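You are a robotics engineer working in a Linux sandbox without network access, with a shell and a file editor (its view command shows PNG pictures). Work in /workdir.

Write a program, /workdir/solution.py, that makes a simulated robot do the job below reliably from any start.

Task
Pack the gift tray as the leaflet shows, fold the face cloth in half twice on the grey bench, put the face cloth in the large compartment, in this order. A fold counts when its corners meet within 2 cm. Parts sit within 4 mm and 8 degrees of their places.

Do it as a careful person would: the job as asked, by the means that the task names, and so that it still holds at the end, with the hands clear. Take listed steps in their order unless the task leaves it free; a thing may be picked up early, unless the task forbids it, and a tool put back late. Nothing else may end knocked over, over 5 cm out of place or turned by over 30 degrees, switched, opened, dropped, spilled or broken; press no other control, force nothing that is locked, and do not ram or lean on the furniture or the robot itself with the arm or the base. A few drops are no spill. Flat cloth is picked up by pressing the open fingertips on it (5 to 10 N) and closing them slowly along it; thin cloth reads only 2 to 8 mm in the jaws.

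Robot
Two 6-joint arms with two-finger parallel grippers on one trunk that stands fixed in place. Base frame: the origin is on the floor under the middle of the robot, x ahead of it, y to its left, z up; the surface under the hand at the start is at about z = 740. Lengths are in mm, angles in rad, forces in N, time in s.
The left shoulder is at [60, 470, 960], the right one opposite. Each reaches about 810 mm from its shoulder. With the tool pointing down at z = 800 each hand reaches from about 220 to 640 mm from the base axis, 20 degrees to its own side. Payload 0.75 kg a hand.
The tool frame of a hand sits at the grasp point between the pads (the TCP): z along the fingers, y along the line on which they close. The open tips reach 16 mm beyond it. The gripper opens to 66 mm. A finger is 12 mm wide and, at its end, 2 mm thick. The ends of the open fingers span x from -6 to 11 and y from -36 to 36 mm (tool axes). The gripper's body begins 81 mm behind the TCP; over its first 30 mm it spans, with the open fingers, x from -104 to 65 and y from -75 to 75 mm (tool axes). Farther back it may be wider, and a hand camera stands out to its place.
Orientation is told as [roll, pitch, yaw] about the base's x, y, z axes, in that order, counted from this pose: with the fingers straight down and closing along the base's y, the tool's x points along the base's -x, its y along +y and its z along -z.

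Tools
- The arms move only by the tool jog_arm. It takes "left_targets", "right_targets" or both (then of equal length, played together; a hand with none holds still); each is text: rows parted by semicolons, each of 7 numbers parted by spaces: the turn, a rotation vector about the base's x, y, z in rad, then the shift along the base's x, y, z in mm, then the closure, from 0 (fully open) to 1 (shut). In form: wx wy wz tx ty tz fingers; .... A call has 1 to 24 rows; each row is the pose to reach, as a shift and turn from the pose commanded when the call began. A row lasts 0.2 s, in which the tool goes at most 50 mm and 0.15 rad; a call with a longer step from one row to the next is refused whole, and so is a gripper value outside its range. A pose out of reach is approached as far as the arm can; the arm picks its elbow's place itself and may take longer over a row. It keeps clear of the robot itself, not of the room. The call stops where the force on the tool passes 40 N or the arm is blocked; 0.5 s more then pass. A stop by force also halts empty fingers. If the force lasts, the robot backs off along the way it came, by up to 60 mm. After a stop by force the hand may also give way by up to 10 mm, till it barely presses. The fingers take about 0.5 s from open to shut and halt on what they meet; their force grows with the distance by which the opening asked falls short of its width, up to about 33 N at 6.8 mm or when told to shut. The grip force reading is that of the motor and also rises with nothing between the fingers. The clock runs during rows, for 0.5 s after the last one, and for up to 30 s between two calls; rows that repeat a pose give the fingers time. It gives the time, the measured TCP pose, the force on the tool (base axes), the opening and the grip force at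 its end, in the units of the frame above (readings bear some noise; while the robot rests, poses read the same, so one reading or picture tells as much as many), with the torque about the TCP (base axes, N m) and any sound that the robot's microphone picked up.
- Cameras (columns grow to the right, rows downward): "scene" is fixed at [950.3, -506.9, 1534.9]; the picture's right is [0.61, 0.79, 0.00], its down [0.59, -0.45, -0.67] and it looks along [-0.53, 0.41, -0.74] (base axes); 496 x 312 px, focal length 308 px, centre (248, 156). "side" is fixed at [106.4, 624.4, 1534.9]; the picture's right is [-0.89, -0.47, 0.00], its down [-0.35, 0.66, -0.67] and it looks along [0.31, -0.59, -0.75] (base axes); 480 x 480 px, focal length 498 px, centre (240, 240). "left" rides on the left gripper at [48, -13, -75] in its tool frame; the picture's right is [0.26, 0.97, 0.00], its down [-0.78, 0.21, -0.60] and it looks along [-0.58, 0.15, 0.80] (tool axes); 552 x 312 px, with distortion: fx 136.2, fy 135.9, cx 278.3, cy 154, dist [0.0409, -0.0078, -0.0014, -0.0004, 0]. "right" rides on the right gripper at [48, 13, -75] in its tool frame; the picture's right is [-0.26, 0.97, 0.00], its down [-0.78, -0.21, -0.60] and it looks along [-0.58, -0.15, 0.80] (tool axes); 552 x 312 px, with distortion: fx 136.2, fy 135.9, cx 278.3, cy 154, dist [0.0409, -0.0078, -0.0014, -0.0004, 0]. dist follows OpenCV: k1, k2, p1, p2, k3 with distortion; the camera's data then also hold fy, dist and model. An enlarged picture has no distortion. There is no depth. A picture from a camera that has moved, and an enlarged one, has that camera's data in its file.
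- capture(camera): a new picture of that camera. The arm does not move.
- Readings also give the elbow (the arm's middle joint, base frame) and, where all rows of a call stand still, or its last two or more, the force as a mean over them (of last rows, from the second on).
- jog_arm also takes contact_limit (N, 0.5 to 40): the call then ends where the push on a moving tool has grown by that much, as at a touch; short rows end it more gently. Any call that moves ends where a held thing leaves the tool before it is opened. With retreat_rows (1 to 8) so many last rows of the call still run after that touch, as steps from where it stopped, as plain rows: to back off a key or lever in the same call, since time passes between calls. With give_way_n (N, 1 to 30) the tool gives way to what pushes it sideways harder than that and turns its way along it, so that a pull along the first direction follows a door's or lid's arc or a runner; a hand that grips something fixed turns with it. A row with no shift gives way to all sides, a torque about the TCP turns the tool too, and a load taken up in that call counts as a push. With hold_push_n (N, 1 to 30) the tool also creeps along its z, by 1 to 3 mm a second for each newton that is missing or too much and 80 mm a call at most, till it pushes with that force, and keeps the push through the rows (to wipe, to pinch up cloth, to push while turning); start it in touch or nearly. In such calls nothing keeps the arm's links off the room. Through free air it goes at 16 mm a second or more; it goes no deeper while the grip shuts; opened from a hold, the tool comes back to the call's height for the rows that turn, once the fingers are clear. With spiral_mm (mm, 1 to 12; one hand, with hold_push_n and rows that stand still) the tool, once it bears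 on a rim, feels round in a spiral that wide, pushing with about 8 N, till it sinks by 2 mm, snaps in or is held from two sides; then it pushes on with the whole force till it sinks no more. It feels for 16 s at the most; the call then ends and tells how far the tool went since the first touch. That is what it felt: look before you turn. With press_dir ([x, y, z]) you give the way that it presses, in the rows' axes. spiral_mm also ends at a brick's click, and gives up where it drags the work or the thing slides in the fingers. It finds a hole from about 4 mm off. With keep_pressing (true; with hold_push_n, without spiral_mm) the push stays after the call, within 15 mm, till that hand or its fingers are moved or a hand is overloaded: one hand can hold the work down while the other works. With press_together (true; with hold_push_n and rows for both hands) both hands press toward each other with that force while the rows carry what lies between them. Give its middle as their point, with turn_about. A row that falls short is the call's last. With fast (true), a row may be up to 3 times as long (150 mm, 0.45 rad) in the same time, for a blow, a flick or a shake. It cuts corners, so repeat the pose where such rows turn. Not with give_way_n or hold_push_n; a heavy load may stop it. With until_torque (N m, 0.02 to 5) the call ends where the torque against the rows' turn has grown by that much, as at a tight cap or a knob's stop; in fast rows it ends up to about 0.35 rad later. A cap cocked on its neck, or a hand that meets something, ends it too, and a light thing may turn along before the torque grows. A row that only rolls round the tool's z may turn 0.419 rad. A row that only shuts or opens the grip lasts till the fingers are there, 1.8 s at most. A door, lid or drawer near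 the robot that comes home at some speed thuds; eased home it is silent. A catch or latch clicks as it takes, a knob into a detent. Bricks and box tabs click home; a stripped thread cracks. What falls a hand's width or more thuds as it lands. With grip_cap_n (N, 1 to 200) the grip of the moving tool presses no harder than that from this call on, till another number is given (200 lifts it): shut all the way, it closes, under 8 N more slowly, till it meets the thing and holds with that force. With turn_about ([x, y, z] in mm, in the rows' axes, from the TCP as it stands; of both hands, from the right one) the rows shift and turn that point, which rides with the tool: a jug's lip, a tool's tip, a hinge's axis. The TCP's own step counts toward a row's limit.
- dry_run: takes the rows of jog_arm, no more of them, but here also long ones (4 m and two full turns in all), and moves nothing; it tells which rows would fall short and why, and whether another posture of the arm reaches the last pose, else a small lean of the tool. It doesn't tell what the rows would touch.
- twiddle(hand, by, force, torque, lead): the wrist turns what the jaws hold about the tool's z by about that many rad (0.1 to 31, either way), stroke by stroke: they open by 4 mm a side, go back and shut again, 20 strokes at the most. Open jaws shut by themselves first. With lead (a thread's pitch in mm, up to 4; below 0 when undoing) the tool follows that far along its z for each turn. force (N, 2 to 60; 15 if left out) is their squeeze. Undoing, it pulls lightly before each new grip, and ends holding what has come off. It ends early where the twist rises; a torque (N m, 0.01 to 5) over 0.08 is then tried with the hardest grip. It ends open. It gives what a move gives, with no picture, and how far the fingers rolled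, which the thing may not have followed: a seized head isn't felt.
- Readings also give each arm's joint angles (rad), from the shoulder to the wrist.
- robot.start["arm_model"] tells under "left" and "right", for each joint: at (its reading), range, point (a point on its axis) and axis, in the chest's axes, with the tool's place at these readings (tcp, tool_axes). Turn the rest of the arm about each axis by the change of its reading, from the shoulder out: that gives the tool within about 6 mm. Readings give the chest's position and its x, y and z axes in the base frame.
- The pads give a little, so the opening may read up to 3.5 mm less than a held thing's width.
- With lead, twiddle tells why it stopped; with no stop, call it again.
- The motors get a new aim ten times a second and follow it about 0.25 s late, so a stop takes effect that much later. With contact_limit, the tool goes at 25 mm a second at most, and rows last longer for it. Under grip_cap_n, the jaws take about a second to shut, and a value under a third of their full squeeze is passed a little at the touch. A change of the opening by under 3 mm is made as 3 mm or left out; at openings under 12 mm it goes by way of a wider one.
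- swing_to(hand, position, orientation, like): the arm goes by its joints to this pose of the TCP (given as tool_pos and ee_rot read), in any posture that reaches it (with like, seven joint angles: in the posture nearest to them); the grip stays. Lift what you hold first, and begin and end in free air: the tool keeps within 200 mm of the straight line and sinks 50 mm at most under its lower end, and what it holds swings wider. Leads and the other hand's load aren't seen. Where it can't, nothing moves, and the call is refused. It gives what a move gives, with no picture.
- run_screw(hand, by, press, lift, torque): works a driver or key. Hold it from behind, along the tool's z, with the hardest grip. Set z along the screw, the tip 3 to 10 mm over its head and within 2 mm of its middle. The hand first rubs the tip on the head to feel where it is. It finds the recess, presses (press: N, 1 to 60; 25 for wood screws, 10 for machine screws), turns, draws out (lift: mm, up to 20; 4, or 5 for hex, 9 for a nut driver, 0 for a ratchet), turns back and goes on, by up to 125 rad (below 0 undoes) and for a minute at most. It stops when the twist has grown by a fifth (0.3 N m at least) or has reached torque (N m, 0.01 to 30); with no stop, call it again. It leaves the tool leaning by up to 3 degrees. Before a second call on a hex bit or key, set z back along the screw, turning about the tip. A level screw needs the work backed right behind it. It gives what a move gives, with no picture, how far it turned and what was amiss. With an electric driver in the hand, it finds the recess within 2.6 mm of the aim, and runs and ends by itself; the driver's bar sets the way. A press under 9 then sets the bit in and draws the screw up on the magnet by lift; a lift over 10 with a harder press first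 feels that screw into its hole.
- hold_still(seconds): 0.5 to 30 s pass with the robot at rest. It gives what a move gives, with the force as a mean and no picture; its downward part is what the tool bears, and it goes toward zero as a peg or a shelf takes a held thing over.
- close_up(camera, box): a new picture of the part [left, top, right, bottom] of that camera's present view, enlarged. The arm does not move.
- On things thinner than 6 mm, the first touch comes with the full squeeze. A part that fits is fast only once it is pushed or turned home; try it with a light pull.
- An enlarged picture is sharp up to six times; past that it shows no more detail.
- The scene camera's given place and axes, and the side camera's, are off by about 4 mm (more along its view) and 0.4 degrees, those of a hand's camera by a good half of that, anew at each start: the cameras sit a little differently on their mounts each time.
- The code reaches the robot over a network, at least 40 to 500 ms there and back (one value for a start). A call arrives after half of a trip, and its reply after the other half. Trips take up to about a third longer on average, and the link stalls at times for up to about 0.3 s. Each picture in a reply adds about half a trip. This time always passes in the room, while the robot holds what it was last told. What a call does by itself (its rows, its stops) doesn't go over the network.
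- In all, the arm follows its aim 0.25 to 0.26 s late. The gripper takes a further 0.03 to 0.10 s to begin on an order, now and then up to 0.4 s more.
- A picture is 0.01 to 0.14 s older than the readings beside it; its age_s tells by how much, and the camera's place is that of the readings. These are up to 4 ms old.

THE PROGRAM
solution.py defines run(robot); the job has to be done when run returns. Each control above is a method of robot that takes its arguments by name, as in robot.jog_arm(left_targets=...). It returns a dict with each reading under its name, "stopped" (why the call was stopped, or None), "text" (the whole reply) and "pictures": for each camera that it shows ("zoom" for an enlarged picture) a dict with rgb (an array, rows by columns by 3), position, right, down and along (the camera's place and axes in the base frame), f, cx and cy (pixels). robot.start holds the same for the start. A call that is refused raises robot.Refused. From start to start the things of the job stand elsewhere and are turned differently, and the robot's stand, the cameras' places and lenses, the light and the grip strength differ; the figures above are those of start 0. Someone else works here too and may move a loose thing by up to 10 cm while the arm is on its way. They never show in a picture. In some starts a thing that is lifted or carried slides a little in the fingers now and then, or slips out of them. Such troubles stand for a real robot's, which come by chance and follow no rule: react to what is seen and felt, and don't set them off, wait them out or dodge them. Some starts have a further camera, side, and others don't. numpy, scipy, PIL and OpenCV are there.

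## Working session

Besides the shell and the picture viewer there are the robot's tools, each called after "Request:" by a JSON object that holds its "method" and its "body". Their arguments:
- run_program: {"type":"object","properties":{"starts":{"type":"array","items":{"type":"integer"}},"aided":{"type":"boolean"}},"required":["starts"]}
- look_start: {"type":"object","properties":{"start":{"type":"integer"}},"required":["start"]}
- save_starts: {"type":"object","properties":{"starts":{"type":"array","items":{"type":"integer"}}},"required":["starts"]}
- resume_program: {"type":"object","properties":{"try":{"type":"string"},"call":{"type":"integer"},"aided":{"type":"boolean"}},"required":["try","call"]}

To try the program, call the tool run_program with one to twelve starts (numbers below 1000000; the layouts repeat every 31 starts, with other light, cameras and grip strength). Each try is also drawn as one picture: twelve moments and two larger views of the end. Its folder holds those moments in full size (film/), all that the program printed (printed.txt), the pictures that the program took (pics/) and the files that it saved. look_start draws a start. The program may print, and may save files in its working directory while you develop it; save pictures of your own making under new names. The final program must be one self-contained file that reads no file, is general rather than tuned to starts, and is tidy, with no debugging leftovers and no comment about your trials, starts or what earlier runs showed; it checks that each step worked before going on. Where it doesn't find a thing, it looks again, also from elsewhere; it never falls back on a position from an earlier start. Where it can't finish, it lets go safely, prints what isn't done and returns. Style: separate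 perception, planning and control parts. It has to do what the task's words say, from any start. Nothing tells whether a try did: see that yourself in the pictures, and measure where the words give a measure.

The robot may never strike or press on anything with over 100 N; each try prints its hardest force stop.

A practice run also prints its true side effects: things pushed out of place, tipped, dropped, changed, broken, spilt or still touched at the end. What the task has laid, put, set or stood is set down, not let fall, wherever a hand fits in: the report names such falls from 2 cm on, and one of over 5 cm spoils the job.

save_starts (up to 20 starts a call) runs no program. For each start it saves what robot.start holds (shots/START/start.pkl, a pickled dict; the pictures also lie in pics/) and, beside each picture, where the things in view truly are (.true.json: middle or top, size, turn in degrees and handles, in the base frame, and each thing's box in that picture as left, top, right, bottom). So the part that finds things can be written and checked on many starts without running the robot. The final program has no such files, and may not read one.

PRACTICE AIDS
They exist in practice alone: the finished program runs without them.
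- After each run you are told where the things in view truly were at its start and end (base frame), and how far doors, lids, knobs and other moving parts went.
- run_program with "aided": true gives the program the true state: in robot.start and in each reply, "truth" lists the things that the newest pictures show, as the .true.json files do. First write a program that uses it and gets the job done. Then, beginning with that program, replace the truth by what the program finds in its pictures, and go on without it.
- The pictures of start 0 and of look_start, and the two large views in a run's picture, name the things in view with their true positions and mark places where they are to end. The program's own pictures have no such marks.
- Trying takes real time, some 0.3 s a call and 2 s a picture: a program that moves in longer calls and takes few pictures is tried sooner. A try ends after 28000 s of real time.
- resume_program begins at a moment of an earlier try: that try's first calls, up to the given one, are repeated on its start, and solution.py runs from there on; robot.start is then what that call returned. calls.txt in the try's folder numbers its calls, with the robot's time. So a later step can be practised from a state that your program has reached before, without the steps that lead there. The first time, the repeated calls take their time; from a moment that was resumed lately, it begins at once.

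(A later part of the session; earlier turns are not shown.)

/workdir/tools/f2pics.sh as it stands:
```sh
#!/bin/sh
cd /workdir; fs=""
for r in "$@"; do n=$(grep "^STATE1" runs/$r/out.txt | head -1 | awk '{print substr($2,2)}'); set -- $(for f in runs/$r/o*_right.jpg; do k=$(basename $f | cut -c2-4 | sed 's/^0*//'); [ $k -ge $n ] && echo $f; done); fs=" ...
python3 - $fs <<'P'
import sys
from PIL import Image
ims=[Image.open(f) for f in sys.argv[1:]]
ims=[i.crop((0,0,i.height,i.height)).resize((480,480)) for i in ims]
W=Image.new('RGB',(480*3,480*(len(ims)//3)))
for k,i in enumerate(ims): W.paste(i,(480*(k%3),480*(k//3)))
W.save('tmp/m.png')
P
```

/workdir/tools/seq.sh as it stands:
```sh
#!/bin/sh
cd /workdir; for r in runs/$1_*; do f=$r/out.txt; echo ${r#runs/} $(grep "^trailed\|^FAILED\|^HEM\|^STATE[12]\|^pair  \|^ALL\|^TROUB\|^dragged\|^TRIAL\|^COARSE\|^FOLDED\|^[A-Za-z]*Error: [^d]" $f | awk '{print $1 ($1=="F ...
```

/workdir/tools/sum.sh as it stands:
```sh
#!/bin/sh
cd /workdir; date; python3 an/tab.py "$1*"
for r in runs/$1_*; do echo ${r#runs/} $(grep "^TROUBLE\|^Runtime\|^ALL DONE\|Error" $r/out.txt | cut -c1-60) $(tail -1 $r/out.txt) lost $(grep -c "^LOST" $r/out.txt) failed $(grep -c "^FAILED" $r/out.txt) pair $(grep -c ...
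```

Request:
{"method": "run_program", "body": {"starts": [620,622,623,625,626,628,630,631,632,633,634,1039], "aided": true}}

```text
start 620: the program ran to its end; ended at 628 s after 458 calls; force stops 0; side effects: none; picture: runs/067_start620/film.png
truly, at the start (base frame, mm): soap dish middle [383.0, 130.0, 749.0], turned 165.0 degrees; slatted rack middle [374.0, 367.0, 751.0], turned 25.0 degrees; guest soap middle [594.0, 172.0, 751.0], turned 94.0 degrees; tea light middle [515.0, 264.0, 752.0], turned -93.0 degrees; tea light middle [345.0, 278.0, 752.0], turned 81.0 degrees; face cloth middle [447.0, -53.0, 761.0], its own corners [[482.0, 15.0, 743.0], [397.0, -36.0, 743.0], [407.0, -193.0, 743.0], [554.0, -18.0, 744.0]], 35% lying open; grey bench top [682.0, -52.0, 740.0], turned -90.0 degrees; large compartment top [527.0, -352.0, 744.0], turned -90.0 degrees; gift tray middle [477.0, -352.0, 754.0], turned -90.0 degrees
truly, at the end (base frame, mm): soap dish middle [382.0, -354.0, 753.0], turned 90.0 degrees; slatted rack middle [383.0, -355.0, 759.0], turned -90.0 degrees; guest soap middle [383.0, -354.0, 782.0], turned 90.0 degrees; tea light middle [381.0, -274.0, 756.0], turned -123.0 degrees; tea light middle [381.0, -432.0, 756.0], turned 51.0 degrees; face cloth middle [524.0, -353.0, 757.0], its own corners [[595.0, -281.0, 749.0], [576.0, -301.0, 767.0], [582.0, -281.0, 761.0], [589.0, -278.0, 753.0]], 27% lying open; grey bench top [682.0, -52.0, 740.0], turned -90.0 degrees; large compartment top [526.0, -352.0, 744.0], turned -90.0 degrees; gift tray middle [476.0, -352.0, 754.0], turned -90.0 degrees

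start 622: the program ran to its end; ended at 577 s after 451 calls; force stops 0; side effects: none; picture: runs/067_start622/film.png
truly, at the start (base frame, mm): soap dish middle [332.0, 244.0, 749.0], turned 38.0 degrees; slatted rack middle [314.0, 426.0, 751.0], turned 102.0 degrees; guest soap middle [497.0, 173.0, 751.0], turned -167.0 degrees; tea light middle [480.0, 304.0, 752.0], turned 33.0 degrees; tea light middle [517.0, 377.0, 752.0], turned 45.0 degrees; face cloth middle [439.0, -68.0, 761.0], its own corners [[454.0, 7.0, 746.0], [382.0, -65.0, 743.0], [433.0, -209.0, 743.0], [532.0, -2.0, 744.0]], 34% lying open; grey bench top [632.0, -52.0, 740.0], turned -90.0 degrees; large compartment top [477.0, -352.0, 744.0], turned -90.0 degrees; gift tray middle [427.0, -352.0, 754.0], turned -90.0 degrees
truly, at the end (base frame, mm): soap dish middle [328.0, -356.0, 753.0], turned -91.0 degrees; slatted rack middle [329.0, -356.0, 759.0], turned 90.0 degrees; guest soap middle [328.0, -356.0, 782.0], turned 89.0 degrees; tea light middle [329.0, -436.0, 756.0], turned 3.0 degrees; tea light middle [329.0, -276.0, 756.0], turned -15.0 degrees; face cloth middle [474.0, -342.0, 756.0], its own corners [[542.0, -281.0, 747.0], [537.0, -283.0, 770.0], [542.0, -275.0, 759.0], [538.0, -271.0, 754.0]], 26% lying open; grey bench top [632.0, -52.0, 740.0], turned -90.0 degrees; large compartment top [472.0, -355.0, 744.0], turned -90.0 degrees; gift tray middle [422.0, -355.0, 754.0], turned -90.0 degrees

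start 623: the program ran to its end; ended at 641 s after 420 calls; force stops 0; side effects: none; picture: runs/067_start623/film.png
truly, at the start (base frame, mm): soap dish middle [610.0, 412.0, 749.0], turned 108.0 degrees; slatted rack middle [307.0, 568.0, 751.0], turned 120.0 degrees; guest soap middle [357.0, 379.0, 751.0], turned 60.0 degrees; tea light middle [526.0, 274.0, 752.0], turned 15.0 degrees; tea light middle [358.0, 228.0, 752.0], turned -143.0 degrees; face cloth middle [471.0, 20.0, 760.0], its own corners [[496.0, 93.0, 747.0], [416.0, 32.0, 743.0], [442.0, -121.0, 743.0], [564.0, 77.0, 745.0]], 34% lying open; grey bench top [632.0, 48.0, 740.0], turned -90.0 degrees; large compartment top [477.0, -252.0, 744.0], turned -90.0 degrees; gift tray middle [427.0, -252.0, 754.0], turned -90.0 degrees
truly, at the end (base frame, mm): soap dish middle [333.0, -254.0, 753.0], turned 90.0 degrees; slatted rack middle [333.0, -252.0, 759.0], turned 90.0 degrees; guest soap middle [333.0, -253.0, 782.0], turned -90.0 degrees; tea light middle [334.0, -173.0, 756.0], turned -49.0 degrees; tea light middle [333.0, -332.0, 756.0], turned -177.0 degrees; face cloth middle [475.0, -250.0, 757.0], its own corners [[543.0, -193.0, 748.0], [535.0, -181.0, 768.0], [535.0, -168.0, 760.0], [539.0, -186.0, 753.0]], 27% lying open; grey bench top [632.0, 48.0, 740.0], turned -90.0 degrees; large compartment top [477.0, -252.0, 744.0], turned -90.0 degrees; gift tray middle [427.0, -252.0, 754.0], turned -90.0 degrees

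start 625: the program ran to its end; ended at 610 s after 423 calls; force stops 0; side effects: none; picture: runs/067_start625/film.png
truly, at the start (base frame, mm): soap dish middle [408.0, 93.0, 749.0], turned 11.0 degrees; slatted rack middle [353.0, 273.0, 751.0], turned 177.0 degrees; guest soap middle [544.0, 110.0, 751.0], turned -179.0 degrees; tea light middle [293.0, 75.0, 752.0], turned -124.0 degrees; tea light middle [477.0, 346.0, 752.0], turned 126.0 degrees; face cloth middle [427.0, -79.0, 761.0], its own corners [[446.0, -6.0, 745.0], [372.0, -73.0, 743.0], [415.0, -223.0, 743.0], [520.0, -17.0, 744.0]], 35% lying open; grey bench top [632.0, -52.0, 740.0], turned -90.0 degrees; large compartment top [477.0, -352.0, 744.0], turned -90.0 degrees; gift tray middle [427.0, -352.0, 754.0], turned -90.0 degrees
truly, at the end (base frame, mm): soap dish middle [331.0, -352.0, 753.0], turned -90.0 degrees; slatted rack middle [331.0, -352.0, 759.0], turned 89.0 degrees; guest soap middle [331.0, -354.0, 782.0], turned 90.0 degrees; tea light middle [333.0, -273.0, 756.0], turned -93.0 degrees; tea light middle [332.0, -431.0, 756.0], turned 94.0 degrees; face cloth middle [483.0, -352.0, 757.0], its own corners [[556.0, -302.0, 747.0], [557.0, -298.0, 771.0], [559.0, -290.0, 759.0], [549.0, -291.0, 754.0]], 27% lying open; grey bench top [632.0, -52.0, 740.0], turned -90.0 degrees; large compartment top [476.0, -352.0, 744.0], turned -90.0 degrees; gift tray middle [426.0, -352.0, 754.0], turned -90.0 degrees

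start 626: the program ran to its end; ended at 978 s after 596 calls; force stops 0; side effects: none; picture: runs/067_start626/film.png
truly, at the start (base frame, mm): soap dish middle [443.0, 152.0, 749.0], turned -110.0 degrees; slatted rack middle [340.0, 263.0, 751.0], turned -92.0 degrees; guest soap middle [519.0, 275.0, 751.0], turned -11.0 degrees; tea light middle [498.0, 359.0, 752.0], turned 132.0 degrees; tea light middle [503.0, 432.0, 752.0], turned 67.0 degrees; face cloth middle [460.0, -46.0, 762.0], its own corners [[503.0, 3.0, 743.0], [407.0, -23.0, 743.0], [407.0, -186.0, 743.0], [539.0, -3.0, 743.0]], 33% lying open; grey bench top [682.0, -52.0, 740.0], turned -90.0 degrees; large compartment top [527.0, -352.0, 744.0], turned -90.0 degrees; gift tray middle [477.0, -352.0, 754.0], turned -90.0 degrees
truly, at the end (base frame, mm): soap dish middle [383.0, -352.0, 753.0], turned -90.0 degrees; slatted rack middle [384.0, -352.0, 759.0], turned -90.0 degrees; guest soap middle [384.0, -351.0, 782.0], turned -90.0 degrees; tea light middle [383.0, -432.0, 756.0], turned 73.0 degrees; tea light middle [383.0, -273.0, 756.0], turned 6.0 degrees; face cloth middle [532.0, -356.0, 756.0], its own corners [[597.0, -301.0, 772.0], [606.0, -298.0, 748.0], [602.0, -294.0, 753.0], [601.0, -291.0, 762.0]], 26% lying open; grey bench top [682.0, -52.0, 740.0], turned -90.0 degrees; large compartment top [527.0, -352.0, 744.0], turned -90.0 degrees; gift tray middle [477.0, -352.0, 754.0], turned -90.0 degrees

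start 628: the program ran to its end; ended at 649 s after 365 calls; force stops 1, the hardest at 40 N; side effects: none; picture: runs/067_start628/film.png
truly, at the start (base frame, mm): soap dish middle [316.0, -28.0, 749.0], turned 107.0 degrees; slatted rack middle [354.0, 198.0, 751.0], turned 121.0 degrees; guest soap middle [535.0, 95.0, 751.0], turned 73.0 degrees; tea light middle [620.0, 286.0, 752.0], turned -39.0 degrees; tea light middle [402.0, 27.0, 752.0], turned 39.0 degrees; face cloth middle [431.0, -125.0, 762.0], its own corners [[456.0, -53.0, 747.0], [377.0, -116.0, 743.0], [407.0, -265.0, 743.0], [523.0, -68.0, 744.0]], 33% lying open; grey bench top [632.0, -102.0, 740.0], turned -90.0 degrees; large compartment top [477.0, -402.0, 744.0], turned -90.0 degrees; gift tray middle [427.0, -402.0, 754.0], turned -90.0 degrees; gift leaflet middle [756.0, -147.0, 873.0], turned -81.0 degrees
truly, at the end (base frame, mm): soap dish middle [334.0, -402.0, 753.0], turned 90.0 degrees; slatted rack middle [334.0, -403.0, 759.0], turned 90.0 degrees; guest soap middle [333.0, -402.0, 782.0], turned 90.0 degrees; tea light middle [333.0, -323.0, 756.0], turned -99.0 degrees; tea light middle [333.0, -483.0, 756.0], turned -111.0 degrees; face cloth middle [478.0, -405.0, 757.0], its own corners [[551.0, -336.0, 748.0], [540.0, -358.0, 767.0], [545.0, -343.0, 762.0], [545.0, -334.0, 756.0]], 27% lying open; grey bench top [632.0, -102.0, 740.0], turned -90.0 degrees; large compartment top [477.0, -402.0, 744.0], turned -90.0 degrees; gift tray middle [427.0, -402.0, 754.0], turned -90.0 degrees

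start 630: the program ran to its end; ended at 605 s after 439 calls; force stops 0; side effects: none; picture: runs/067_start630/film.png
truly, at the start (base frame, mm): soap dish middle [321.0, 80.0, 749.0], turned -39.0 degrees; slatted rack middle [342.0, 378.0, 751.0], turned 63.0 degrees; guest soap middle [438.0, 294.0, 751.0], turned -176.0 degrees; tea light middle [539.0, 431.0, 752.0], turned 85.0 degrees; tea light middle [344.0, 278.0, 752.0], turned 116.0 degrees; face cloth middle [441.0, -60.0, 762.0], its own corners [[445.0, 18.0, 748.0], [388.0, -65.0, 743.0], [463.0, -201.0, 743.0], [512.0, 20.0, 744.0]], 33% lying open; grey bench top [632.0, -52.0, 740.0], turned -90.0 degrees; large compartment top [477.0, -352.0, 744.0], turned -90.0 degrees; gift tray middle [427.0, -352.0, 754.0], turned -90.0 degrees
truly, at the end (base frame, mm): soap dish middle [332.0, -351.0, 753.0], turned -90.0 degrees; slatted rack middle [332.0, -353.0, 759.0], turned -91.0 degrees; guest soap middle [333.0, -351.0, 782.0], turned 89.0 degrees; tea light middle [333.0, -273.0, 756.0], turned 115.0 degrees; tea light middle [332.0, -431.0, 756.0], turned 86.0 degrees; face cloth middle [478.0, -348.0, 757.0], its own corners [[551.0, -297.0, 747.0], [550.0, -290.0, 765.0], [552.0, -285.0, 757.0], [543.0, -284.0, 752.0]], 26% lying open; grey bench top [632.0, -52.0, 740.0], turned -90.0 degrees; large compartment top [477.0, -352.0, 744.0], turned -90.0 degrees; gift tray middle [427.0, -352.0, 754.0], turned -90.0 degrees

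start 631: the program ran to its end; ended at 597 s after 448 calls; force stops 0; side effects: none; picture: runs/067_start631/film.png
truly, at the start (base frame, mm): soap dish middle [661.0, 160.0, 749.0], turned 180.0 degrees; slatted rack middle [433.0, 351.0, 751.0], turned -54.0 degrees; guest soap middle [534.0, 427.0, 751.0], turned 79.0 degrees; tea light middle [524.0, 232.0, 752.0], turned 161.0 degrees; tea light middle [543.0, 168.0, 752.0], turned -166.0 degrees; face cloth middle [566.0, -45.0, 762.0], its own corners [[570.0, 34.0, 743.0], [516.0, -53.0, 743.0], [584.0, -185.0, 743.0], [647.0, 34.0, 745.0]], 33% lying open; grey bench top [682.0, -52.0, 740.0], turned -90.0 degrees; large compartment top [527.0, -352.0, 744.0], turned -90.0 degrees; gift tray middle [477.0, -352.0, 754.0], turned -90.0 degrees
truly, at the end (base frame, mm): soap dish middle [384.0, -352.0, 753.0], turned 90.0 degrees; slatted rack middle [384.0, -353.0, 759.0], turned -90.0 degrees; guest soap middle [384.0, -352.0, 782.0], turned -90.0 degrees; tea light middle [385.0, -433.0, 756.0], turned 131.0 degrees; tea light middle [384.0, -273.0, 756.0], turned 168.0 degrees; face cloth middle [526.0, -353.0, 757.0], its own corners [[597.0, -290.0, 748.0], [594.0, -300.0, 769.0], [591.0, -285.0, 764.0], [594.0, -288.0, 756.0]], 26% lying open; grey bench top [682.0, -52.0, 740.0], turned -90.0 degrees; large compartment top [527.0, -352.0, 744.0], turned -90.0 degrees; gift tray middle [477.0, -352.0, 754.0], turned -90.0 degrees

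start 632: the program ran to its end; ended at 681 s after 482 calls; force stops 1, the hardest at 42 N; side effects: none; picture: runs/067_start632/film.png
truly, at the start (base frame, mm): soap dish middle [387.0, 22.0, 749.0], turned -8.0 degrees; slatted rack middle [424.0, 271.0, 751.0], turned -164.0 degrees; guest soap middle [395.0, 113.0, 751.0], turned 79.0 degrees; tea light middle [575.0, 26.0, 752.0], turned 81.0 degrees; tea light middle [582.0, 264.0, 752.0], turned 93.0 degrees; face cloth middle [522.0, -114.0, 762.0], its own corners [[543.0, -42.0, 748.0], [466.0, -111.0, 743.0], [516.0, -254.0, 743.0], [605.0, -50.0, 746.0]], 33% lying open; grey bench top [682.0, -152.0, 740.0], turned -90.0 degrees; large compartment top [527.0, -452.0, 744.0], turned -90.0 degrees; gift tray middle [477.0, -452.0, 754.0], turned -90.0 degrees
truly, at the end (base frame, mm): soap dish middle [385.0, -453.0, 753.0], turned 90.0 degrees; slatted rack middle [384.0, -453.0, 759.0], turned 90.0 degrees; guest soap middle [383.0, -453.0, 782.0], turned 89.0 degrees; tea light middle [384.0, -373.0, 756.0], turned 81.0 degrees; tea light middle [384.0, -533.0, 756.0], turned -57.0 degrees; face cloth middle [531.0, -463.0, 757.0], its own corners [[599.0, -405.0, 747.0], [600.0, -403.0, 765.0], [604.0, -397.0, 756.0], [591.0, -401.0, 752.0]], 26% lying open; grey bench top [682.0, -152.0, 740.0], turned -90.0 degrees; large compartment top [528.0, -452.0, 744.0], turned -90.0 degrees; gift tray middle [478.0, -452.0, 754.0], turned -90.0 degrees

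start 633: the program ran to its end; ended at 619 s after 432 calls; force stops 0; side effects: none; picture: runs/067_start633/film.png
truly, at the start (base frame, mm): soap dish middle [351.0, 146.0, 749.0], turned -165.0 degrees; slatted rack middle [507.0, 177.0, 751.0], turned 100.0 degrees; guest soap middle [541.0, 319.0, 751.0], turned -126.0 degrees; tea light middle [429.0, 360.0, 752.0], turned -122.0 degrees; tea light middle [338.0, -3.0, 752.0], turned 3.0 degrees; face cloth middle [408.0, -130.0, 760.0], its own corners [[426.0, -57.0, 749.0], [350.0, -125.0, 743.0], [396.0, -271.0, 743.0], [487.0, -63.0, 745.0]], 34% lying open; grey bench top [632.0, -102.0, 740.0], turned -90.0 degrees; large compartment top [477.0, -402.0, 744.0], turned -90.0 degrees; gift tray middle [427.0, -402.0, 754.0], turned -90.0 degrees; gift leaflet middle [701.0, -41.0, 873.0], turned -97.0 degrees
truly, at the end (base frame, mm): soap dish middle [333.0, -403.0, 753.0], turned 89.0 degrees; slatted rack middle [332.0, -403.0, 759.0], turned 90.0 degrees; guest soap middle [333.0, -403.0, 782.0], turned 90.0 degrees; tea light middle [333.0, -481.0, 756.0], turned 1.0 degrees; tea light middle [332.0, -323.0, 756.0], turned 32.0 degrees; face cloth middle [478.0, -399.0, 757.0], its own corners [[551.0, -332.0, 747.0], [540.0, -349.0, 773.0], [544.0, -339.0, 759.0], [547.0, -328.0, 756.0]], 26% lying open; grey bench top [632.0, -102.0, 740.0], turned -90.0 degrees; large compartment top [476.0, -402.0, 744.0], turned -90.0 degrees; gift tray middle [426.0, -402.0, 754.0], turned -90.0 degrees

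start 634: the program ran to its end; ended at 587 s after 437 calls; force stops 0; side effects: none; picture: runs/067_start634/film.png
truly, at the start (base frame, mm): soap dish middle [422.0, 76.0, 749.0], turned -70.0 degrees; slatted rack middle [348.0, 407.0, 751.0], turned -141.0 degrees; guest soap middle [584.0, 315.0, 751.0], turned 39.0 degrees; tea light middle [414.0, 229.0, 752.0], turned -108.0 degrees; tea light middle [451.0, 541.0, 752.0], turned 50.0 degrees; face cloth middle [582.0, 4.0, 763.0], its own corners [[588.0, 81.0, 746.0], [537.0, -4.0, 743.0], [613.0, -132.0, 743.0], [651.0, 85.0, 744.0]], 31% lying open; grey bench top [682.0, -2.0, 740.0], turned -90.0 degrees; large compartment top [527.0, -302.0, 744.0], turned -90.0 degrees; gift tray middle [477.0, -302.0, 754.0], turned -90.0 degrees
truly, at the end (base frame, mm): soap dish middle [385.0, -301.0, 753.0], turned -90.0 degrees; slatted rack middle [384.0, -302.0, 759.0], turned 90.0 degrees; guest soap middle [383.0, -301.0, 782.0], turned -90.0 degrees; tea light middle [383.0, -223.0, 756.0], turned -137.0 degrees; tea light middle [384.0, -380.0, 756.0], turned -9.0 degrees; face cloth middle [528.0, -303.0, 757.0], its own corners [[599.0, -251.0, 747.0], [594.0, -239.0, 770.0], [596.0, -231.0, 757.0], [593.0, -241.0, 752.0]], 27% lying open; grey bench top [682.0, -2.0, 740.0], turned -90.0 degrees; large compartment top [527.0, -302.0, 744.0], turned -90.0 degrees; gift tray middle [477.0, -302.0, 754.0], turned -90.0 degrees

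start 1039: the program ran to its end; ended at 625 s after 497 calls; force stops 0; side effects: none; picture: runs/067_start1039/film.png
truly, at the start (base frame, mm): soap dish middle [515.0, 110.0, 749.0], turned -140.0 degrees; slatted rack middle [444.0, 419.0, 751.0], turned -107.0 degrees; guest soap middle [424.0, 260.0, 751.0], turned -41.0 degrees; tea light middle [318.0, 69.0, 752.0], turned -60.0 degrees; tea light middle [341.0, 145.0, 752.0], turned 164.0 degrees; face cloth middle [519.0, -56.0, 761.0], its own corners [[530.0, 21.0, 747.0], [461.0, -53.0, 743.0], [518.0, -198.0, 743.0], [595.0, 16.0, 744.0]], 35% lying open; grey bench top [632.0, -52.0, 740.0], turned -90.0 degrees; large compartment top [477.0, -352.0, 744.0], turned -90.0 degrees; gift tray middle [427.0, -352.0, 754.0], turned -90.0 degrees; gift leaflet middle [776.0, -162.0, 873.0], turned -109.0 degrees
truly, at the end (base frame, mm): soap dish middle [334.0, -355.0, 753.0], turned 90.0 degrees; slatted rack middle [334.0, -355.0, 759.0], turned 90.0 degrees; guest soap middle [334.0, -354.0, 782.0], turned -89.0 degrees; tea light middle [333.0, -434.0, 756.0], turned -31.0 degrees; tea light middle [333.0, -274.0, 756.0], turned 135.0 degrees; face cloth middle [480.0, -345.0, 757.0], its own corners [[547.0, -287.0, 747.0], [538.0, -283.0, 772.0], [547.0, -275.0, 759.0], [543.0, -274.0, 754.0]], 26% lying open; grey bench top [632.0, -52.0, 740.0], turned -90.0 degrees; large compartment top [477.0, -353.0, 744.0], turned -90.0 degrees; gift tray middle [427.0, -353.0, 754.0], turned -90.0 degrees
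```

```bash
cd /workdir; tools/sum.sh 067; tools/seq.sh 067; python3 an/reg1.py '067*' | cut -c1-150; python3 an/stow.py '067*'; python3 an/f2.py '067*' | cut -c1-160
```

```text
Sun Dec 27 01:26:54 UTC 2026
7_start1039  f1 L  -4,  9 R  12, 14 | pin dy -12 -11 -11 off  14 o 8.7  7.4 |  -4, 10   2,  5 -12,  4 S14 |  -4, 13   0, 12  -9,  4 S14
67_start620  f1 L  -6,  6 R  10, 14 | pin dy  -4  -4  -5 off  13 o 9.2  9.0 |  -5,  5 -11,  2 -25,-12 S28 |  -6,  3 -13,  0 -19,-20 S28
67_start622  f1 L  -5,  9 R  11, 16 | pin dy -11 -12 -13 off  15 o 8.5  7.5 |  -5,  9   1,  3  -8,  3 S10 |  -4, 10   0,  6  -5, -2 S12
67_start623  f1 L  -4,  5 R   9,  6 | pin dy  -8 -12 -13 off   5 o 7.7  6.8 |  -3,  5  -8, 31 -12, 20 S32 |  -4,  7  -8, 25  -8, 12 S26
67_start625  f1 L -10,  7 R   9, 15 | pin dy  -5  -8 -10 off  13 o 7.5  6.5 |  -9,  8   3, 15  -2, 11 S15 |  -7, 11   3, 12   1,  4 S13
67_start626  f1 L  -5,  1 R   8, 13 | pin dy -10 -14 -12 off  15 o 7.1  6.2 |  -5,  1  -6,  9 -15,  3 S15 |  -4,  4  -5,  7  -9, -3 S11
67_start628  f1 L  -8,  3 R   9, 14 | pin dy  -6 -10 -15 off   9 o 7.3  6.5 |  -7,  2  -6,  0 -17,-14 S22 |  -6,  2  -6, -7 -11,-22 S25
67_start630  f1 L -10,  8 R   8, 14 | pin dy -11 -14 -11 off  17 o 7.0  6.0 | -10,  9   0, 12  -7, 12 S14 |  -8, 13   1, 12  -1,  7 S15
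67_start631  f1 L  -5, -1 R   4, 12 | pin dy -12 -13 -18 off   7 o 8.2  7.0 |  -5,  0  -7,  7  -8, -3 S10 |  -3,  2  -6,  5  -3,-10 S15
67_start632  f1 L  -9,  9 R  14, 15 | pin dy  -9  -8 -10 off  13 o 6.7  5.9 |  -8, 12   5, 12  -7, 13 S15 |  -8,  4   5,  8   1,  2 S14
67_start633  f1 L  -4,  2 R   6, 14 | pin dy  -9 -12 -16 off  10 o 7.4  4.4 |  -4,  3  -7, -2 -16, -8 S18 |  -4,  4  -7, -7 -11,-17 S22
67_start634  f1 L  -8,  8 R  13, 16 | pin dy -12 -12 -12 off  16 o 7.5  6.9 |  -7,  9   0, 19  -9, 16 S19 |  -6, 10  -3, 20  -5, 12 S20
067_start1039 ALL DONE real 1105 sim 626 lost 2 failed 0 pair 2 0 HEM 1 2 2
067_start620 ALL DONE real 1069 sim 628 lost 0 failed 0 pair 2 0 HEM 1 2 2
067_start622 ALL DONE real 1052 sim 577 lost 0 failed 0 pair 2 0 HEM 1 2 2
067_start623 ALL DONE real 1080 sim 641 lost 0 failed 0 pair 2 0 HEM 1 2 2
067_start625 ALL DONE real 1100 sim 610 lost 0 failed 0 pair 2 0 HEM 1 2 2
067_start626 ALL DONE real 1900 sim 978 lost 0 failed 0 pair 6 0 HEM 1 0 HEM 1 2 2
067_start628 ALL DONE real 1071 sim 649 lost 0 failed 0 pair 2 0 HEM 1 2 2
067_start630 ALL DONE real 1078 sim 605 lost 0 failed 0 pair 3 0 HEM 1 2 2
067_start631 ALL DONE real 959 sim 597 lost 1 failed 0 pair 2 0 HEM 1 2 2
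067_start632 ALL DONE real 1195 sim 681 lost 2 failed 0 pair 2 0 HEM 1 2 2
067_start633 ALL DONE real 1145 sim 619 lost 1 failed 0 pair 2 0 HEM 1 2 2
067_start634 ALL DONE real 1015 sim 587 lost 0 failed 0 pair 2 0 HEM 1 2 2
067_start1039 .d.H22ALL SPREAD 14
067_start620 .d.H22ALL SPREAD 28
067_start622 .d.H22ALL SPREAD 12
067_start623 .d.H22ALL SPREAD 26
067_start625 .d.H22ALL SPREAD 13
067_start626 .d.d.HT.d.C.H22ALL SPREAD 11
067_start628 .d.H22ALL SPREAD 25
067_start630 .d.d.H22ALL SPREAD 15
067_start631 .d.H22ALL SPREAD 15
067_start632 .d.H22ALL SPREAD 14
067_start633 .d.H22ALL SPREAD 22
067_start634 .d.H22ALL SPREAD 20
run 67_start1039 L [-5  9] R [11 15] ol  4.6 orr  3.5 taut 252.9 span 229.0 ang -4.4 dp 12.5 hz [17 17] hl [-10 -12] hr [-2 32] n  6.0
run 067_start620 L [-7  5] R [ 8 15] ol  3.8 orr  3.0 taut 251.3 span 225.6 ang -8.6 dp  7.2 hz [16 16] hl [-20 -15] hr [-14  32] n  6.0
run 067_start622 L [-6  9] R [ 9 17] ol  3.8 orr  3.0 taut 249.1 span 222.8 ang -5.2 dp  5.0 hz [17 17] hl [-19 -17] hr [-12  35] n  6.0
run 067_start623 L [-4  5] R [9 5] ol  2.6 orr  4.2 taut 247.0 span 222.7 ang  3.6 dp  8.0 hz [18 16] hl [-16 -19] hr [-11  32] n  6.0
run 067_start625 L [-10   7] R [ 8 15] ol  3.1 orr  5.1 taut 247.5 span 222.0 ang -2.3 dp 11.3 hz [16 16] hl [-21 -11] hr [-8 40] n  6.0
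run 067_start626 L [-31   4] R [11  9] ol  2.7 orr  3.6 taut 256.0 span 230.1 ang -16.3 dp  9.9 hz [17 16] hl [24 -1] hr [-9 30] n  6.0
run 067_start628 L [-8  3] R [ 9 14] ol  3.4 orr  3.9 taut 232.8 span 209.4 ang -1.7 dp  6.8 hz [16 16] hl [-21 -20] hr [-12  43] n  6.0
run 067_start630 L [-10   8] R [ 8 14] ol  2.7 orr  3.2 taut 248.0 span 225.0 ang -1.3 dp 11.3 hz [18 17] hl [-14 -18] hr [-9 31] n  6.0
run 067_start631 L [-5 -1] R [ 4 12] ol  2.9 orr  3.8 taut 227.9 span 203.5 ang  2.1 dp  7.0 hz [20 14] hl [-15 -22] hr [-9 49] n  6.0
run 067_start632 L [-10   8] R [12 16] ol  2.6 orr  3.7 taut 248.3 span 226.7 ang -6.5 dp 12.0 hz [16 18] hl [-18 -15] hr [-13  33] n  6.0
run 067_start633 L [-4  2] R [ 5 15] ol  3.9 orr  3.0 taut 233.0 span 207.3 ang -5.5 dp  7.6 hz [16 17] hl [ -9 -25] hr [-2 41] n  6.0
run 067_start634 L [-9  7] R [11 18] ol  2.7 orr  3.0 taut 241.0 span 216.0 ang -7.5 dp 12.0 hz [19 17] hl [-14 -17] hr [-8 42] n  6.0
67_start1039 ['VARIANT (8, 22)']  11  11  14  17  15  21  20  21 | e_y   0   0  -2  -1   2   1   2   1 | e_x  -3  -3  -3  -2  -2  -2  -2  -2 9.7 9.2
067_start620 ['VARIANT (12, 52)']  19  19  21  23  20  23  23  23 | e_y  -7  -7  -8 -11  -9 -11 -11 -11 | e_x -15 -15 -15 -12 -13 -14 -13 -13 10.8 9.2
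067_start622 ['VARIANT (8, 22)']   9   9  13  14  11  18  17  18 | e_y  -1  -1  -2  -3   0  -2  -2  -3 | e_x  -1  -1  -1  -1  -1   0   0   0 9.4 9.3
067_start623 ['VARIANT (12, 52)']  16  16  18  18  16  20  20  20 | e_y  23  23  22  20  20  15  15  15 | e_x  -8  -8  -9 -12  -8  -6  -6  -6 10.3 9.9
067_start625 ['VARIANT (26, 58)']  12  11  14  13  10  19  18  19 | e_y   9   9   8   7   7   2   3   2 | e_x   5   5   5   3   3   5   5   5 8.8 8.5
067_start626 ['VARIANT (12, 52)']   7   7   9  11   5  10  11  14 | e_y   5   5   5   4   6   2   2   0 | e_x  -8  -8  -9  -9  -7  -6  -6  -5 8.7 8.4
067_start628 ['VARIANT (26, 58)']  16  16  16  17  12  15  15  17 | e_y  -8  -7  -8  -9 -11 -15 -14 -15 | e_x  -8  -8  -8  -7  -7  -7  -6  -5 10.9 10.1
067_start630 ['VARIANT (12, 52)']   9   9  10  12  12  17  16  18 | e_y   7   7   7   7   7   3   4   3 | e_x   1   1   1   0   2   3   3   4 9.2 8.8
067_start631 ['VARIANT (26, 58)']  10  11  12  12  10  13  14  17 | e_y   2   2   1   0   1  -1  -2  -3 | e_x  -5  -5  -5  -6  -5  -4  -4  -3 9.0 8.8
067_start632 ['VARIANT (26, 58)']  11  10  11  12   1   6   6  10 | e_y   6   7   6   8   5   5   5   3 | e_x   3   3   2   2   4   5   5   7 10.4 10.0
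067_start633 ['VARIANT (12, 52)']   9   9  10  14   8  13  13  14 | e_y  -6  -6  -8 -11 -11 -13 -13 -14 | e_x  -9  -9  -8  -7  -6  -7  -7  -7 8.7 8.5
067_start634 ['VARIANT (12, 52)']  12  12  13  15  12  19  18  18 | e_y  13  13  11  11  13  11  11  11 | e_x  -1  -1  -2  -5  -3  -1  -1  -1 9.0 8.7
Lx Ly Cx Cy ex ey; STATE2 under scooped gate over in free
[[ 0.   0.   0.   0.   0.   0. ]
 [ 0.   0.   0.   0.   0.   0. ]
 [ 0.   0.   0.   2.  -0.5 -1. ]
 [-1.  -1.  -1.5  3.  -0.8 -1.5]
 [ 0.   1.5 -1.5 -1.   0.5 -1. ]
 [ 0.5  1.5 -4.5  3.   1.2 -3.8]
 [ 1.   1.5 -4.5  3.   2.  -3.8]
 [ 1.   1.5 -5.   5.   2.5 -5. ]]
[[0.  0.  0.  0.  0.  0. ]
 [0.  0.3 0.3 0.4 0.1 0.3]
 [0.6 0.6 0.9 1.  0.6 0.6]
 [1.5 0.8 2.6 2.  2.  1.5]
 [0.9 3.  2.  2.4 1.3 2. ]
 [0.9 3.2 1.6 2.5 0.9 2.9]
 [0.9 3.1 1.8 2.2 0.9 2.8]
 [1.  3.1 1.5 2.  1.2 2.8]]
[-6.   6.1  8.7  5.7 -4.2  3.5] [2.1 3.8 3.8 5.2 5.7 8.8]
run 67_start1039 werr -0.6 L  -5,  9 Rr  11, 15 o  7.4 bite 17.0 flap 31.0 hand_last  -1,-30 last_a -56,  3 b -12,  3 c   2,  5
run 067_start620 werr -1.5 L  -7,  5 Rr   8, 15 o  9.0 bite 17.2 flap 32.6 hand_last  -2,-32 last_a -67, -4 b -23,-16 c -11,  0
run 067_start622 werr -1.5 L  -6,  9 Rr  10, 17 o  7.5 bite 17.0 flap 30.8 hand_last   0,-31 last_a -64,  0 b  -8,  2 c   1,  3
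run 067_start623 werr -1.8 L  -4,  5 Rr   9,  5 o  6.8 bite 17.5 flap 35.2 hand_last  -4,-33 last_a -65, -2 b -11, 21 c  -6, 31
run 067_start625 werr -0.9 L -10,  7 Rr   9, 15 o  6.5 bite 17.1 flap 31.8 hand_last   0,-29 last_a -66,  8 b  -2, 11 c   3, 15
run 067_start626 werr -1.8 L  -5,  1 Rr   9, 13 o  6.2 bite 17.2 flap 32.8 hand_last  -3,-35 last_a -62, -1 b -15,  4 c  -6,  9
run 067_start628 werr -1.1 L  -8,  3 Rr   9, 14 o  6.5 bite 17.1 flap 32.0 hand_last  -1,-33 last_a -71,  7 b -17,-14 c  -6,  0
run 067_start630 werr -1.7 L -10,  8 Rr   8, 14 o  6.0 bite 17.1 flap 31.8 hand_last  -2,-33 last_a -66,  3 b  -7, 12 c   0, 12
run 067_start631 werr -0.5 L  -5, -1 Rr   5, 12 o  7.0 bite 17.3 flap 33.6 hand_last  -5,-35 last_a -66,  3 b  -8, -3 c  -7,  7
run 067_start632 werr -1.6 L -10,  8 Rr  12, 16 o  5.9 bite 17.1 flap 32.0 hand_last  -3,-32 last_a -66,  6 b  -8, 12 c   4, 12
run 067_start633 werr -1.8 L  -4,  2 Rr   4, 15 o  4.4 bite 17.0 flap 31.0 hand_last  -2,-31 last_a -56, -2 b -15,-10 c  -7, -3
run 067_start634 werr -0.6 L  -9,  7 Rr  11, 17 o  6.9 bite 17.3 flap 34.0 hand_last  -2,-34 last_a -69,  7 b -11, 15 c  -2, 19
werr -1.5 0.4 0.5
L [-6.3  6. ] [2.9 3.4] [2.4 3.1]
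Rr [ 8.7 14.6] [1.4 1.8] [2.3 3. ]
o 6.6 0.8 1.1
bite 17.1 0.1 0.1
flap 32.0 1.3 1.3
hand_last [ -1.8 -32.4] [1.5 1.8] [1.4 1.7]
last_a [-65.6   2.8] [2.  6.1] [4.3 3.9]
bH [ 46.9 -21.9] [ 5.2 10. ] [ 7.6 15.2]
cH [64.4 22.7] [4.1 4.4] [5.2 4.1]
bz 35.5 11.1 8.0
Hz 25.2 2.1 2.1
db [10.8 58.5] [8.6 9.1] [ 6.3 23.5]
dc [ 0.8 14. ] [1.5 7.4] [ 1.7 11.2]
b [-10.7   3.5] [ 4.5 12.7] [ 5.2 11.3]
c [-3.8  8.3] [4.8 8.9] [4.5 9.2]
d [-5.7  6.5] [2.  4.1] [2.2 3.6]
sb [ 4.6 -6.8] [1.9 2.8] [1.8 2.8]
sc [-0.1 -2.3] [1.3 3.3] [1.1 3.8]
sd [1.1 1.8] [1.2 1.8] [1.  2.8]
```

```bash
cd /workdir; for s in 620 623 628 633 622; do echo == $s; sed -n '/^STATE1/,/^STATE2/p' runs/067_start$s/out.txt | grep -v "fit n" | cut -c1-190; done; tools/f2pics.sh 067_start620 067_start623 067_start628
```

```text
== 620
STATE1   n403 t540 [[485, 72, 744], [444, -199, 743], [454, -185, 754], [479, 78, 747]] 0.51 760.0 | l [ 298.9  245.3 1035.2] o29.8 Fz0 | r [410.3 -55.6 988.9] o65.8 Fz-6
  first [ 379.06 -198.98] 81.45276849827484
  first [ 379.05 -199.03] 81.45276849827484
down     n413 t549 [[485, 72, 744], [444, -199, 743], [454, -185, 754], [479, 78, 747]] 0.51 760.0 | l [ 298.1  246.1 1035.3] o29.8 Fz0 | r [ 385.  -180.2  746. ] o54.4 Fz12
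pinched  n415 t553 [[484, 68, 744], [431, -203, 743], [453, -190, 760], [478, 73, 748]] 0.49 768.0 | l [ 298.   246.3 1035.9] o29.8 Fz1 | r [ 387.7 -177.9  744.5] o9.2 Fz4
  flap 32.800000000000004 17.22 9.2
arc      n416 t556 [[484, 68, 744], [432, -79, 842], [470, -55, 858], [478, 73, 748]] 0.3 876.0 | l [ 298.   246.9 1035.3] o29.8 Fz0 | r [403.8 -42.3 851.3] o9.0 Fz-0
  last [420.02  73.56]
  flap 32.6 17.2 9.0
arc      n418 t559 [487, 68, 744] rel [[-5, 5, 5], [-10, -12, 32], [-49, -40, 45]] 0.27 811.0 SPREAD 63 | l [ 297.4  246.5 1036. ] o29.8 Fz0 | r [413.5  42.5 768. ] o8.8 Fz2
open     n419 t561 [487, 68, 744] rel [[-6, 5, 5], [-12, 1, 20], [-26, -12, 22]] 0.27 790.0 SPREAD 29 | l [ 297.4  246.5 1036. ] o29.8 Fz1 | r [414.7  52.7 769.8] o29.8 Fz2
free     n420 t563 [487, 68, 744] rel [[-5, 5, 3], [-11, 2, 14], [-25, -12, 18]] 0.27 790.0 SPREAD 28 | l [ 297.4  246.5 1036. ] o29.8 Fz0 | r [414.6  52.5 839.9] o29.8 Fz0
  box 19936.0 [144.12 147.32] 1.0
STATE2   n425 t573 [487, 68, 744] rel [[-5, 5, 3], [-11, 2, 14], [-25, -12, 18]] 0.27 790.0 SPREAD 28 | l [ 297.   247.  1036.6] o29.8 Fz-0 | r [363.  -25.  976.6] o64.6 Fz-3
== 623
STATE1   n364 t542 [[406, 186, 744], [423, -86, 743], [432, -80, 753], [402, 191, 755]] 0.51 761.0 | r [340.7  25.7 992.8] o65.6 Fz-6
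  first [356.86 -97.67] 93.1612272644147
  first [356.87 -97.81] 93.1612272644147
down     n373 t552 [[406, 186, 744], [423, -86, 743], [432, -80, 753], [402, 191, 755]] 0.51 761.0 | r [359.2 -79.3 744.4] o54.3 Fz6
down     n374 t554 [[406, 186, 744], [423, -86, 743], [432, -80, 753], [402, 191, 755]] 0.51 761.0 | r [360.1 -79.1 744.8] o54.1 Fz12
pinched  n376 t562 [[406, 178, 744], [415, -98, 743], [427, -93, 756], [403, 182, 755]] 0.49 771.0 | r [358.1 -77.9 741.8] o7.7 Fz8
  flap 35.8 17.52 7.7
arc      n377 t566 [[407, 175, 744], [383, 20, 838], [414, 69, 873], [404, 179, 755]] 0.28 877.0 | r [345.3  52.5 848.3] o6.8 Fz0
  last [342.11 169.51]
  flap 35.2 17.46 6.8
arc      n379 t569 [407, 175, 744] rel [[-3, 4, 12], [-17, -59, 22], [-4, -15, 59]] 0.24 803.0 SPREAD 65 | r [340.4 136.7 770.2] o6.8 Fz3
open     n381 t572 [407, 175, 744] rel [[-4, 4, 12], [-7, 16, 43], [-13, -2, 51]] 0.24 803.0 SPREAD 19 | r [339.8 145.5 773. ] o29.7 Fz2
free     n382 t574 [407, 175, 743] rel [[-8, 31, 3], [-3, 5, 5], [-12, 20, 18]] 0.29 775.0 SPREAD 32 | r [337.4 143.6 824. ] o29.7 Fz-1
  box 21534.0 [147.69 154.35] 1.0
STATE2   n387 t586 [407, 175, 743] rel [[-8, 31, 3], [-3, 5, 5], [-12, 20, 18]] 0.29 775.0 SPREAD 32 | r [297.2  45.5 976. ] o63.8 Fz-5
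== 628
STATE1   n311 t546 [[432, 96, 743], [424, -177, 743], [433, -163, 750], [424, 99, 752]] 0.52 760.0 | l [ 301.4  246.9 1033.7] o29.9 Fz2 | r [371.1 -25.8 989.4] o65.8 Fz-6
  first [ 357.25 -177.3 ] 89.0334533596896
  first [ 357.26 -177.22] 89.0334533596896
down     n319 t557 [[432, 96, 743], [424, -177, 743], [433, -163, 750], [424, 99, 752]] 0.52 760.0 | l [ 300.6  247.7 1033.7] o29.9 Fz1 | r [ 358.5 -159.2  746.9] o54.6 Fz18
STOP 320 stopped in row 1 (right hand): the force on the tool passed its limit at 40 N (the readings are from after the stop); the commanded pose is now the measured one
pinched  n321 t561 [[432, 90, 744], [412, -187, 744], [430, -178, 755], [424, 92, 752]] 0.5 771.0 | l [ 300.4  247.9 1033.1] o29.9 Fz2 | r [ 359.1 -159.6  746.6] o7.3 Fz1
  flap 32.400000000000006 17.18 7.3
arc      n322 t565 [[432, 89, 744], [414, -23, 852], [425, 0, 859], [425, 91, 752]] 0.3 877.0 | l [ 300.3  248.  1033.1] o29.9 Fz-0 | r [357.  -24.4 850.1] o6.5 Fz-0
  last [361.89  97.36]
  flap 32.0 17.14 6.5
arc      n324 t569 [433, 89, 744] rel [[-7, 2, 8], [-20, -16, 25], [-6, -5, 26]] 0.26 803.0 SPREAD 26 | l [ 300.3  248.  1033.1] o29.9 Fz0 | r [360.3  64.6 763.4] o6.5 Fz3
open     n325 t571 [434, 89, 743] rel [[-7, 2, 8], [-6, -1, 17], [-17, -14, 20]] 0.26 791.0 SPREAD 22 | l [ 300.6  247.7 1033.8] o29.9 Fz-0 | r [361.2  76.  768.8] o30.4 Fz2
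free     n326 t573 [434, 89, 743] rel [[-7, 2, 8], [-6, 0, 16], [-17, -14, 19]] 0.26 788.0 SPREAD 22 | l [ 300.6  247.7 1033.8] o29.9 Fz0 | r [357.2  73.  815.4] o30.4 Fz-4
NOTE 327 right hand out of reach, approached as far as the arm can: row 1 (row 1: the arm is stretched; short by 10.0 mm and 0.0 rad)
  box 19796.0 [144.07 145.58] 1.0
STATE2   n332 t584 [434, 89, 743] rel [[-7, 2, 8], [-6, 0, 16], [-17, -14, 19]] 0.26 788.0 SPREAD 22 | l [ 300.6  247.7 1033.8] o29.9 Fz-0 | r [328.8   2.7 993.5] o63.4 Fz-3
== 633
STATE1   n379 t531 [[417, 82, 743], [391, -190, 743], [397, -176, 753], [413, 84, 754]] 0.51 759.0 | l [ 299.6  248.2 1034.4] o29.9 Fz2 | r [358.1 -46.4 989.2] o66.0 Fz-5
  first [ 331.48 -192.17] 83.72110236244502
  first [ 331.49 -192.14] 83.72110236244502
down     n387 t538 [[417, 82, 743], [391, -190, 743], [397, -176, 754], [413, 84, 754]] 0.51 759.0 | l [ 298.8  249.4 1033.5] o29.9 Fz1 | r [ 334.  -175.3  746.4] o54.5 Fz23
pinched  n389 t547 [[416, 73, 743], [376, -202, 743], [389, -192, 755], [412, 75, 753]] 0.49 772.0 | l [ 298.4  249.7 1034.4] o29.9 Fz-0 | r [ 334.8 -175.   745.2] o7.4 Fz14
  flap 31.400000000000002 17.08 7.4
arc      n390 t551 [[417, 69, 743], [390, -33, 862], [396, -9, 856], [413, 71, 753]] 0.29 875.0 | l [ 298.4  249.7 1034.4] o29.9 Fz0 | r [344.5 -39.2 852.2] o4.4 Fz-2
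  last [360.81  74.36]
  flap 31.0 17.04 4.4
arc      n392 t554 [417, 70, 743] rel [[-4, 2, 11], [-9, -4, 23], [-20, -13, 34]] 0.26 793.0 SPREAD 24 | l [ 298.3  249.8 1035.1] o29.9 Fz2 | r [355.6  43.5 764.7] o4.1 Fz2
open     n393 t556 [417, 70, 743] rel [[-4, 3, 8], [-8, -2, 13], [-16, -8, 26]] 0.27 782.0 SPREAD 18 | l [ 298.   250.2 1034.5] o29.9 Fz1 | r [355.1  56.2 768.1] o30.4 Fz2
free     n394 t557 [417, 70, 743] rel [[-4, 3, 8], [-7, -2, 13], [-16, -8, 26]] 0.27 780.0 SPREAD 18 | l [ 298.   250.2 1034.5] o29.9 Fz0 | r [353.4  53.4 820.6] o30.4 Fz-2
  box 19839.0 [147.65 143.4 ] 1.0
STATE2   n399 t568 [417, 70, 743] rel [[-4, 3, 8], [-7, -2, 13], [-16, -8, 26]] 0.27 780.0 SPREAD 18 | l [ 298.4  250.7 1034.8] o29.9 Fz-0 | r [317.5 -10.  979.7] o64.9 Fz-4
== 622
STATE1   n398 t496 [[415, 83, 743], [390, -190, 743], [401, -174, 754], [410, 92, 754]] 0.51 761.0 | r [348.1 -43.1 991.6] o65.9 Fz-6
  first [ 326.15 -190.68] 84.89675987595157
  first [ 326.18 -190.38] 84.89675987595157
down     n406 t504 [[415, 83, 743], [390, -190, 743], [401, -174, 755], [410, 92, 754]] 0.51 761.0 | r [ 330.3 -173.5  746.5] o55.0 Fz15
pinched  n408 t512 [[414, 72, 743], [381, -202, 743], [400, -187, 760], [409, 81, 754]] 0.49 770.0 | r [ 333.7 -171.   744.6] o8.5 Fz6
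  flap 31.400000000000002 17.08 8.5
arc      n409 t516 [[414, 70, 743], [373, -73, 846], [407, -13, 865], [409, 78, 754]] 0.28 880.0 | r [340.8 -36.1 851.7] o7.5 Fz-1
  last [349.99  76.2 ]
  flap 30.8 17.02 7.5
arc      n411 t519 [414, 70, 744] rel [[-5, 8, 10], [-24, -55, 32], [0, -5, 34]] 0.26 801.0 SPREAD 66 | r [347.   45.4 764.6] o7.5 Fz3
open     n412 t520 [414, 71, 744] rel [[-5, 8, 10], [1, 3, 14], [-10, 0, 32]] 0.26 785.0 SPREAD 11 | r [345.2  59.2 769. ] o29.6 Fz2
free     n413 t522 [414, 71, 743] rel [[-5, 9, 7], [1, 3, 11], [-8, 3, 24]] 0.27 778.0 SPREAD 10 | r [345.7  60.3 837.2] o29.6 Fz-1
  box 20262.0 [145.93 145.04] 1.0
STATE2   n418 t532 [414, 71, 743] rel [[-5, 9, 7], [1, 3, 11], [-8, 3, 24]] 0.27 778.0 SPREAD 10 | r [308.8  -7.3 979.7] o65.6 Fz-5
```

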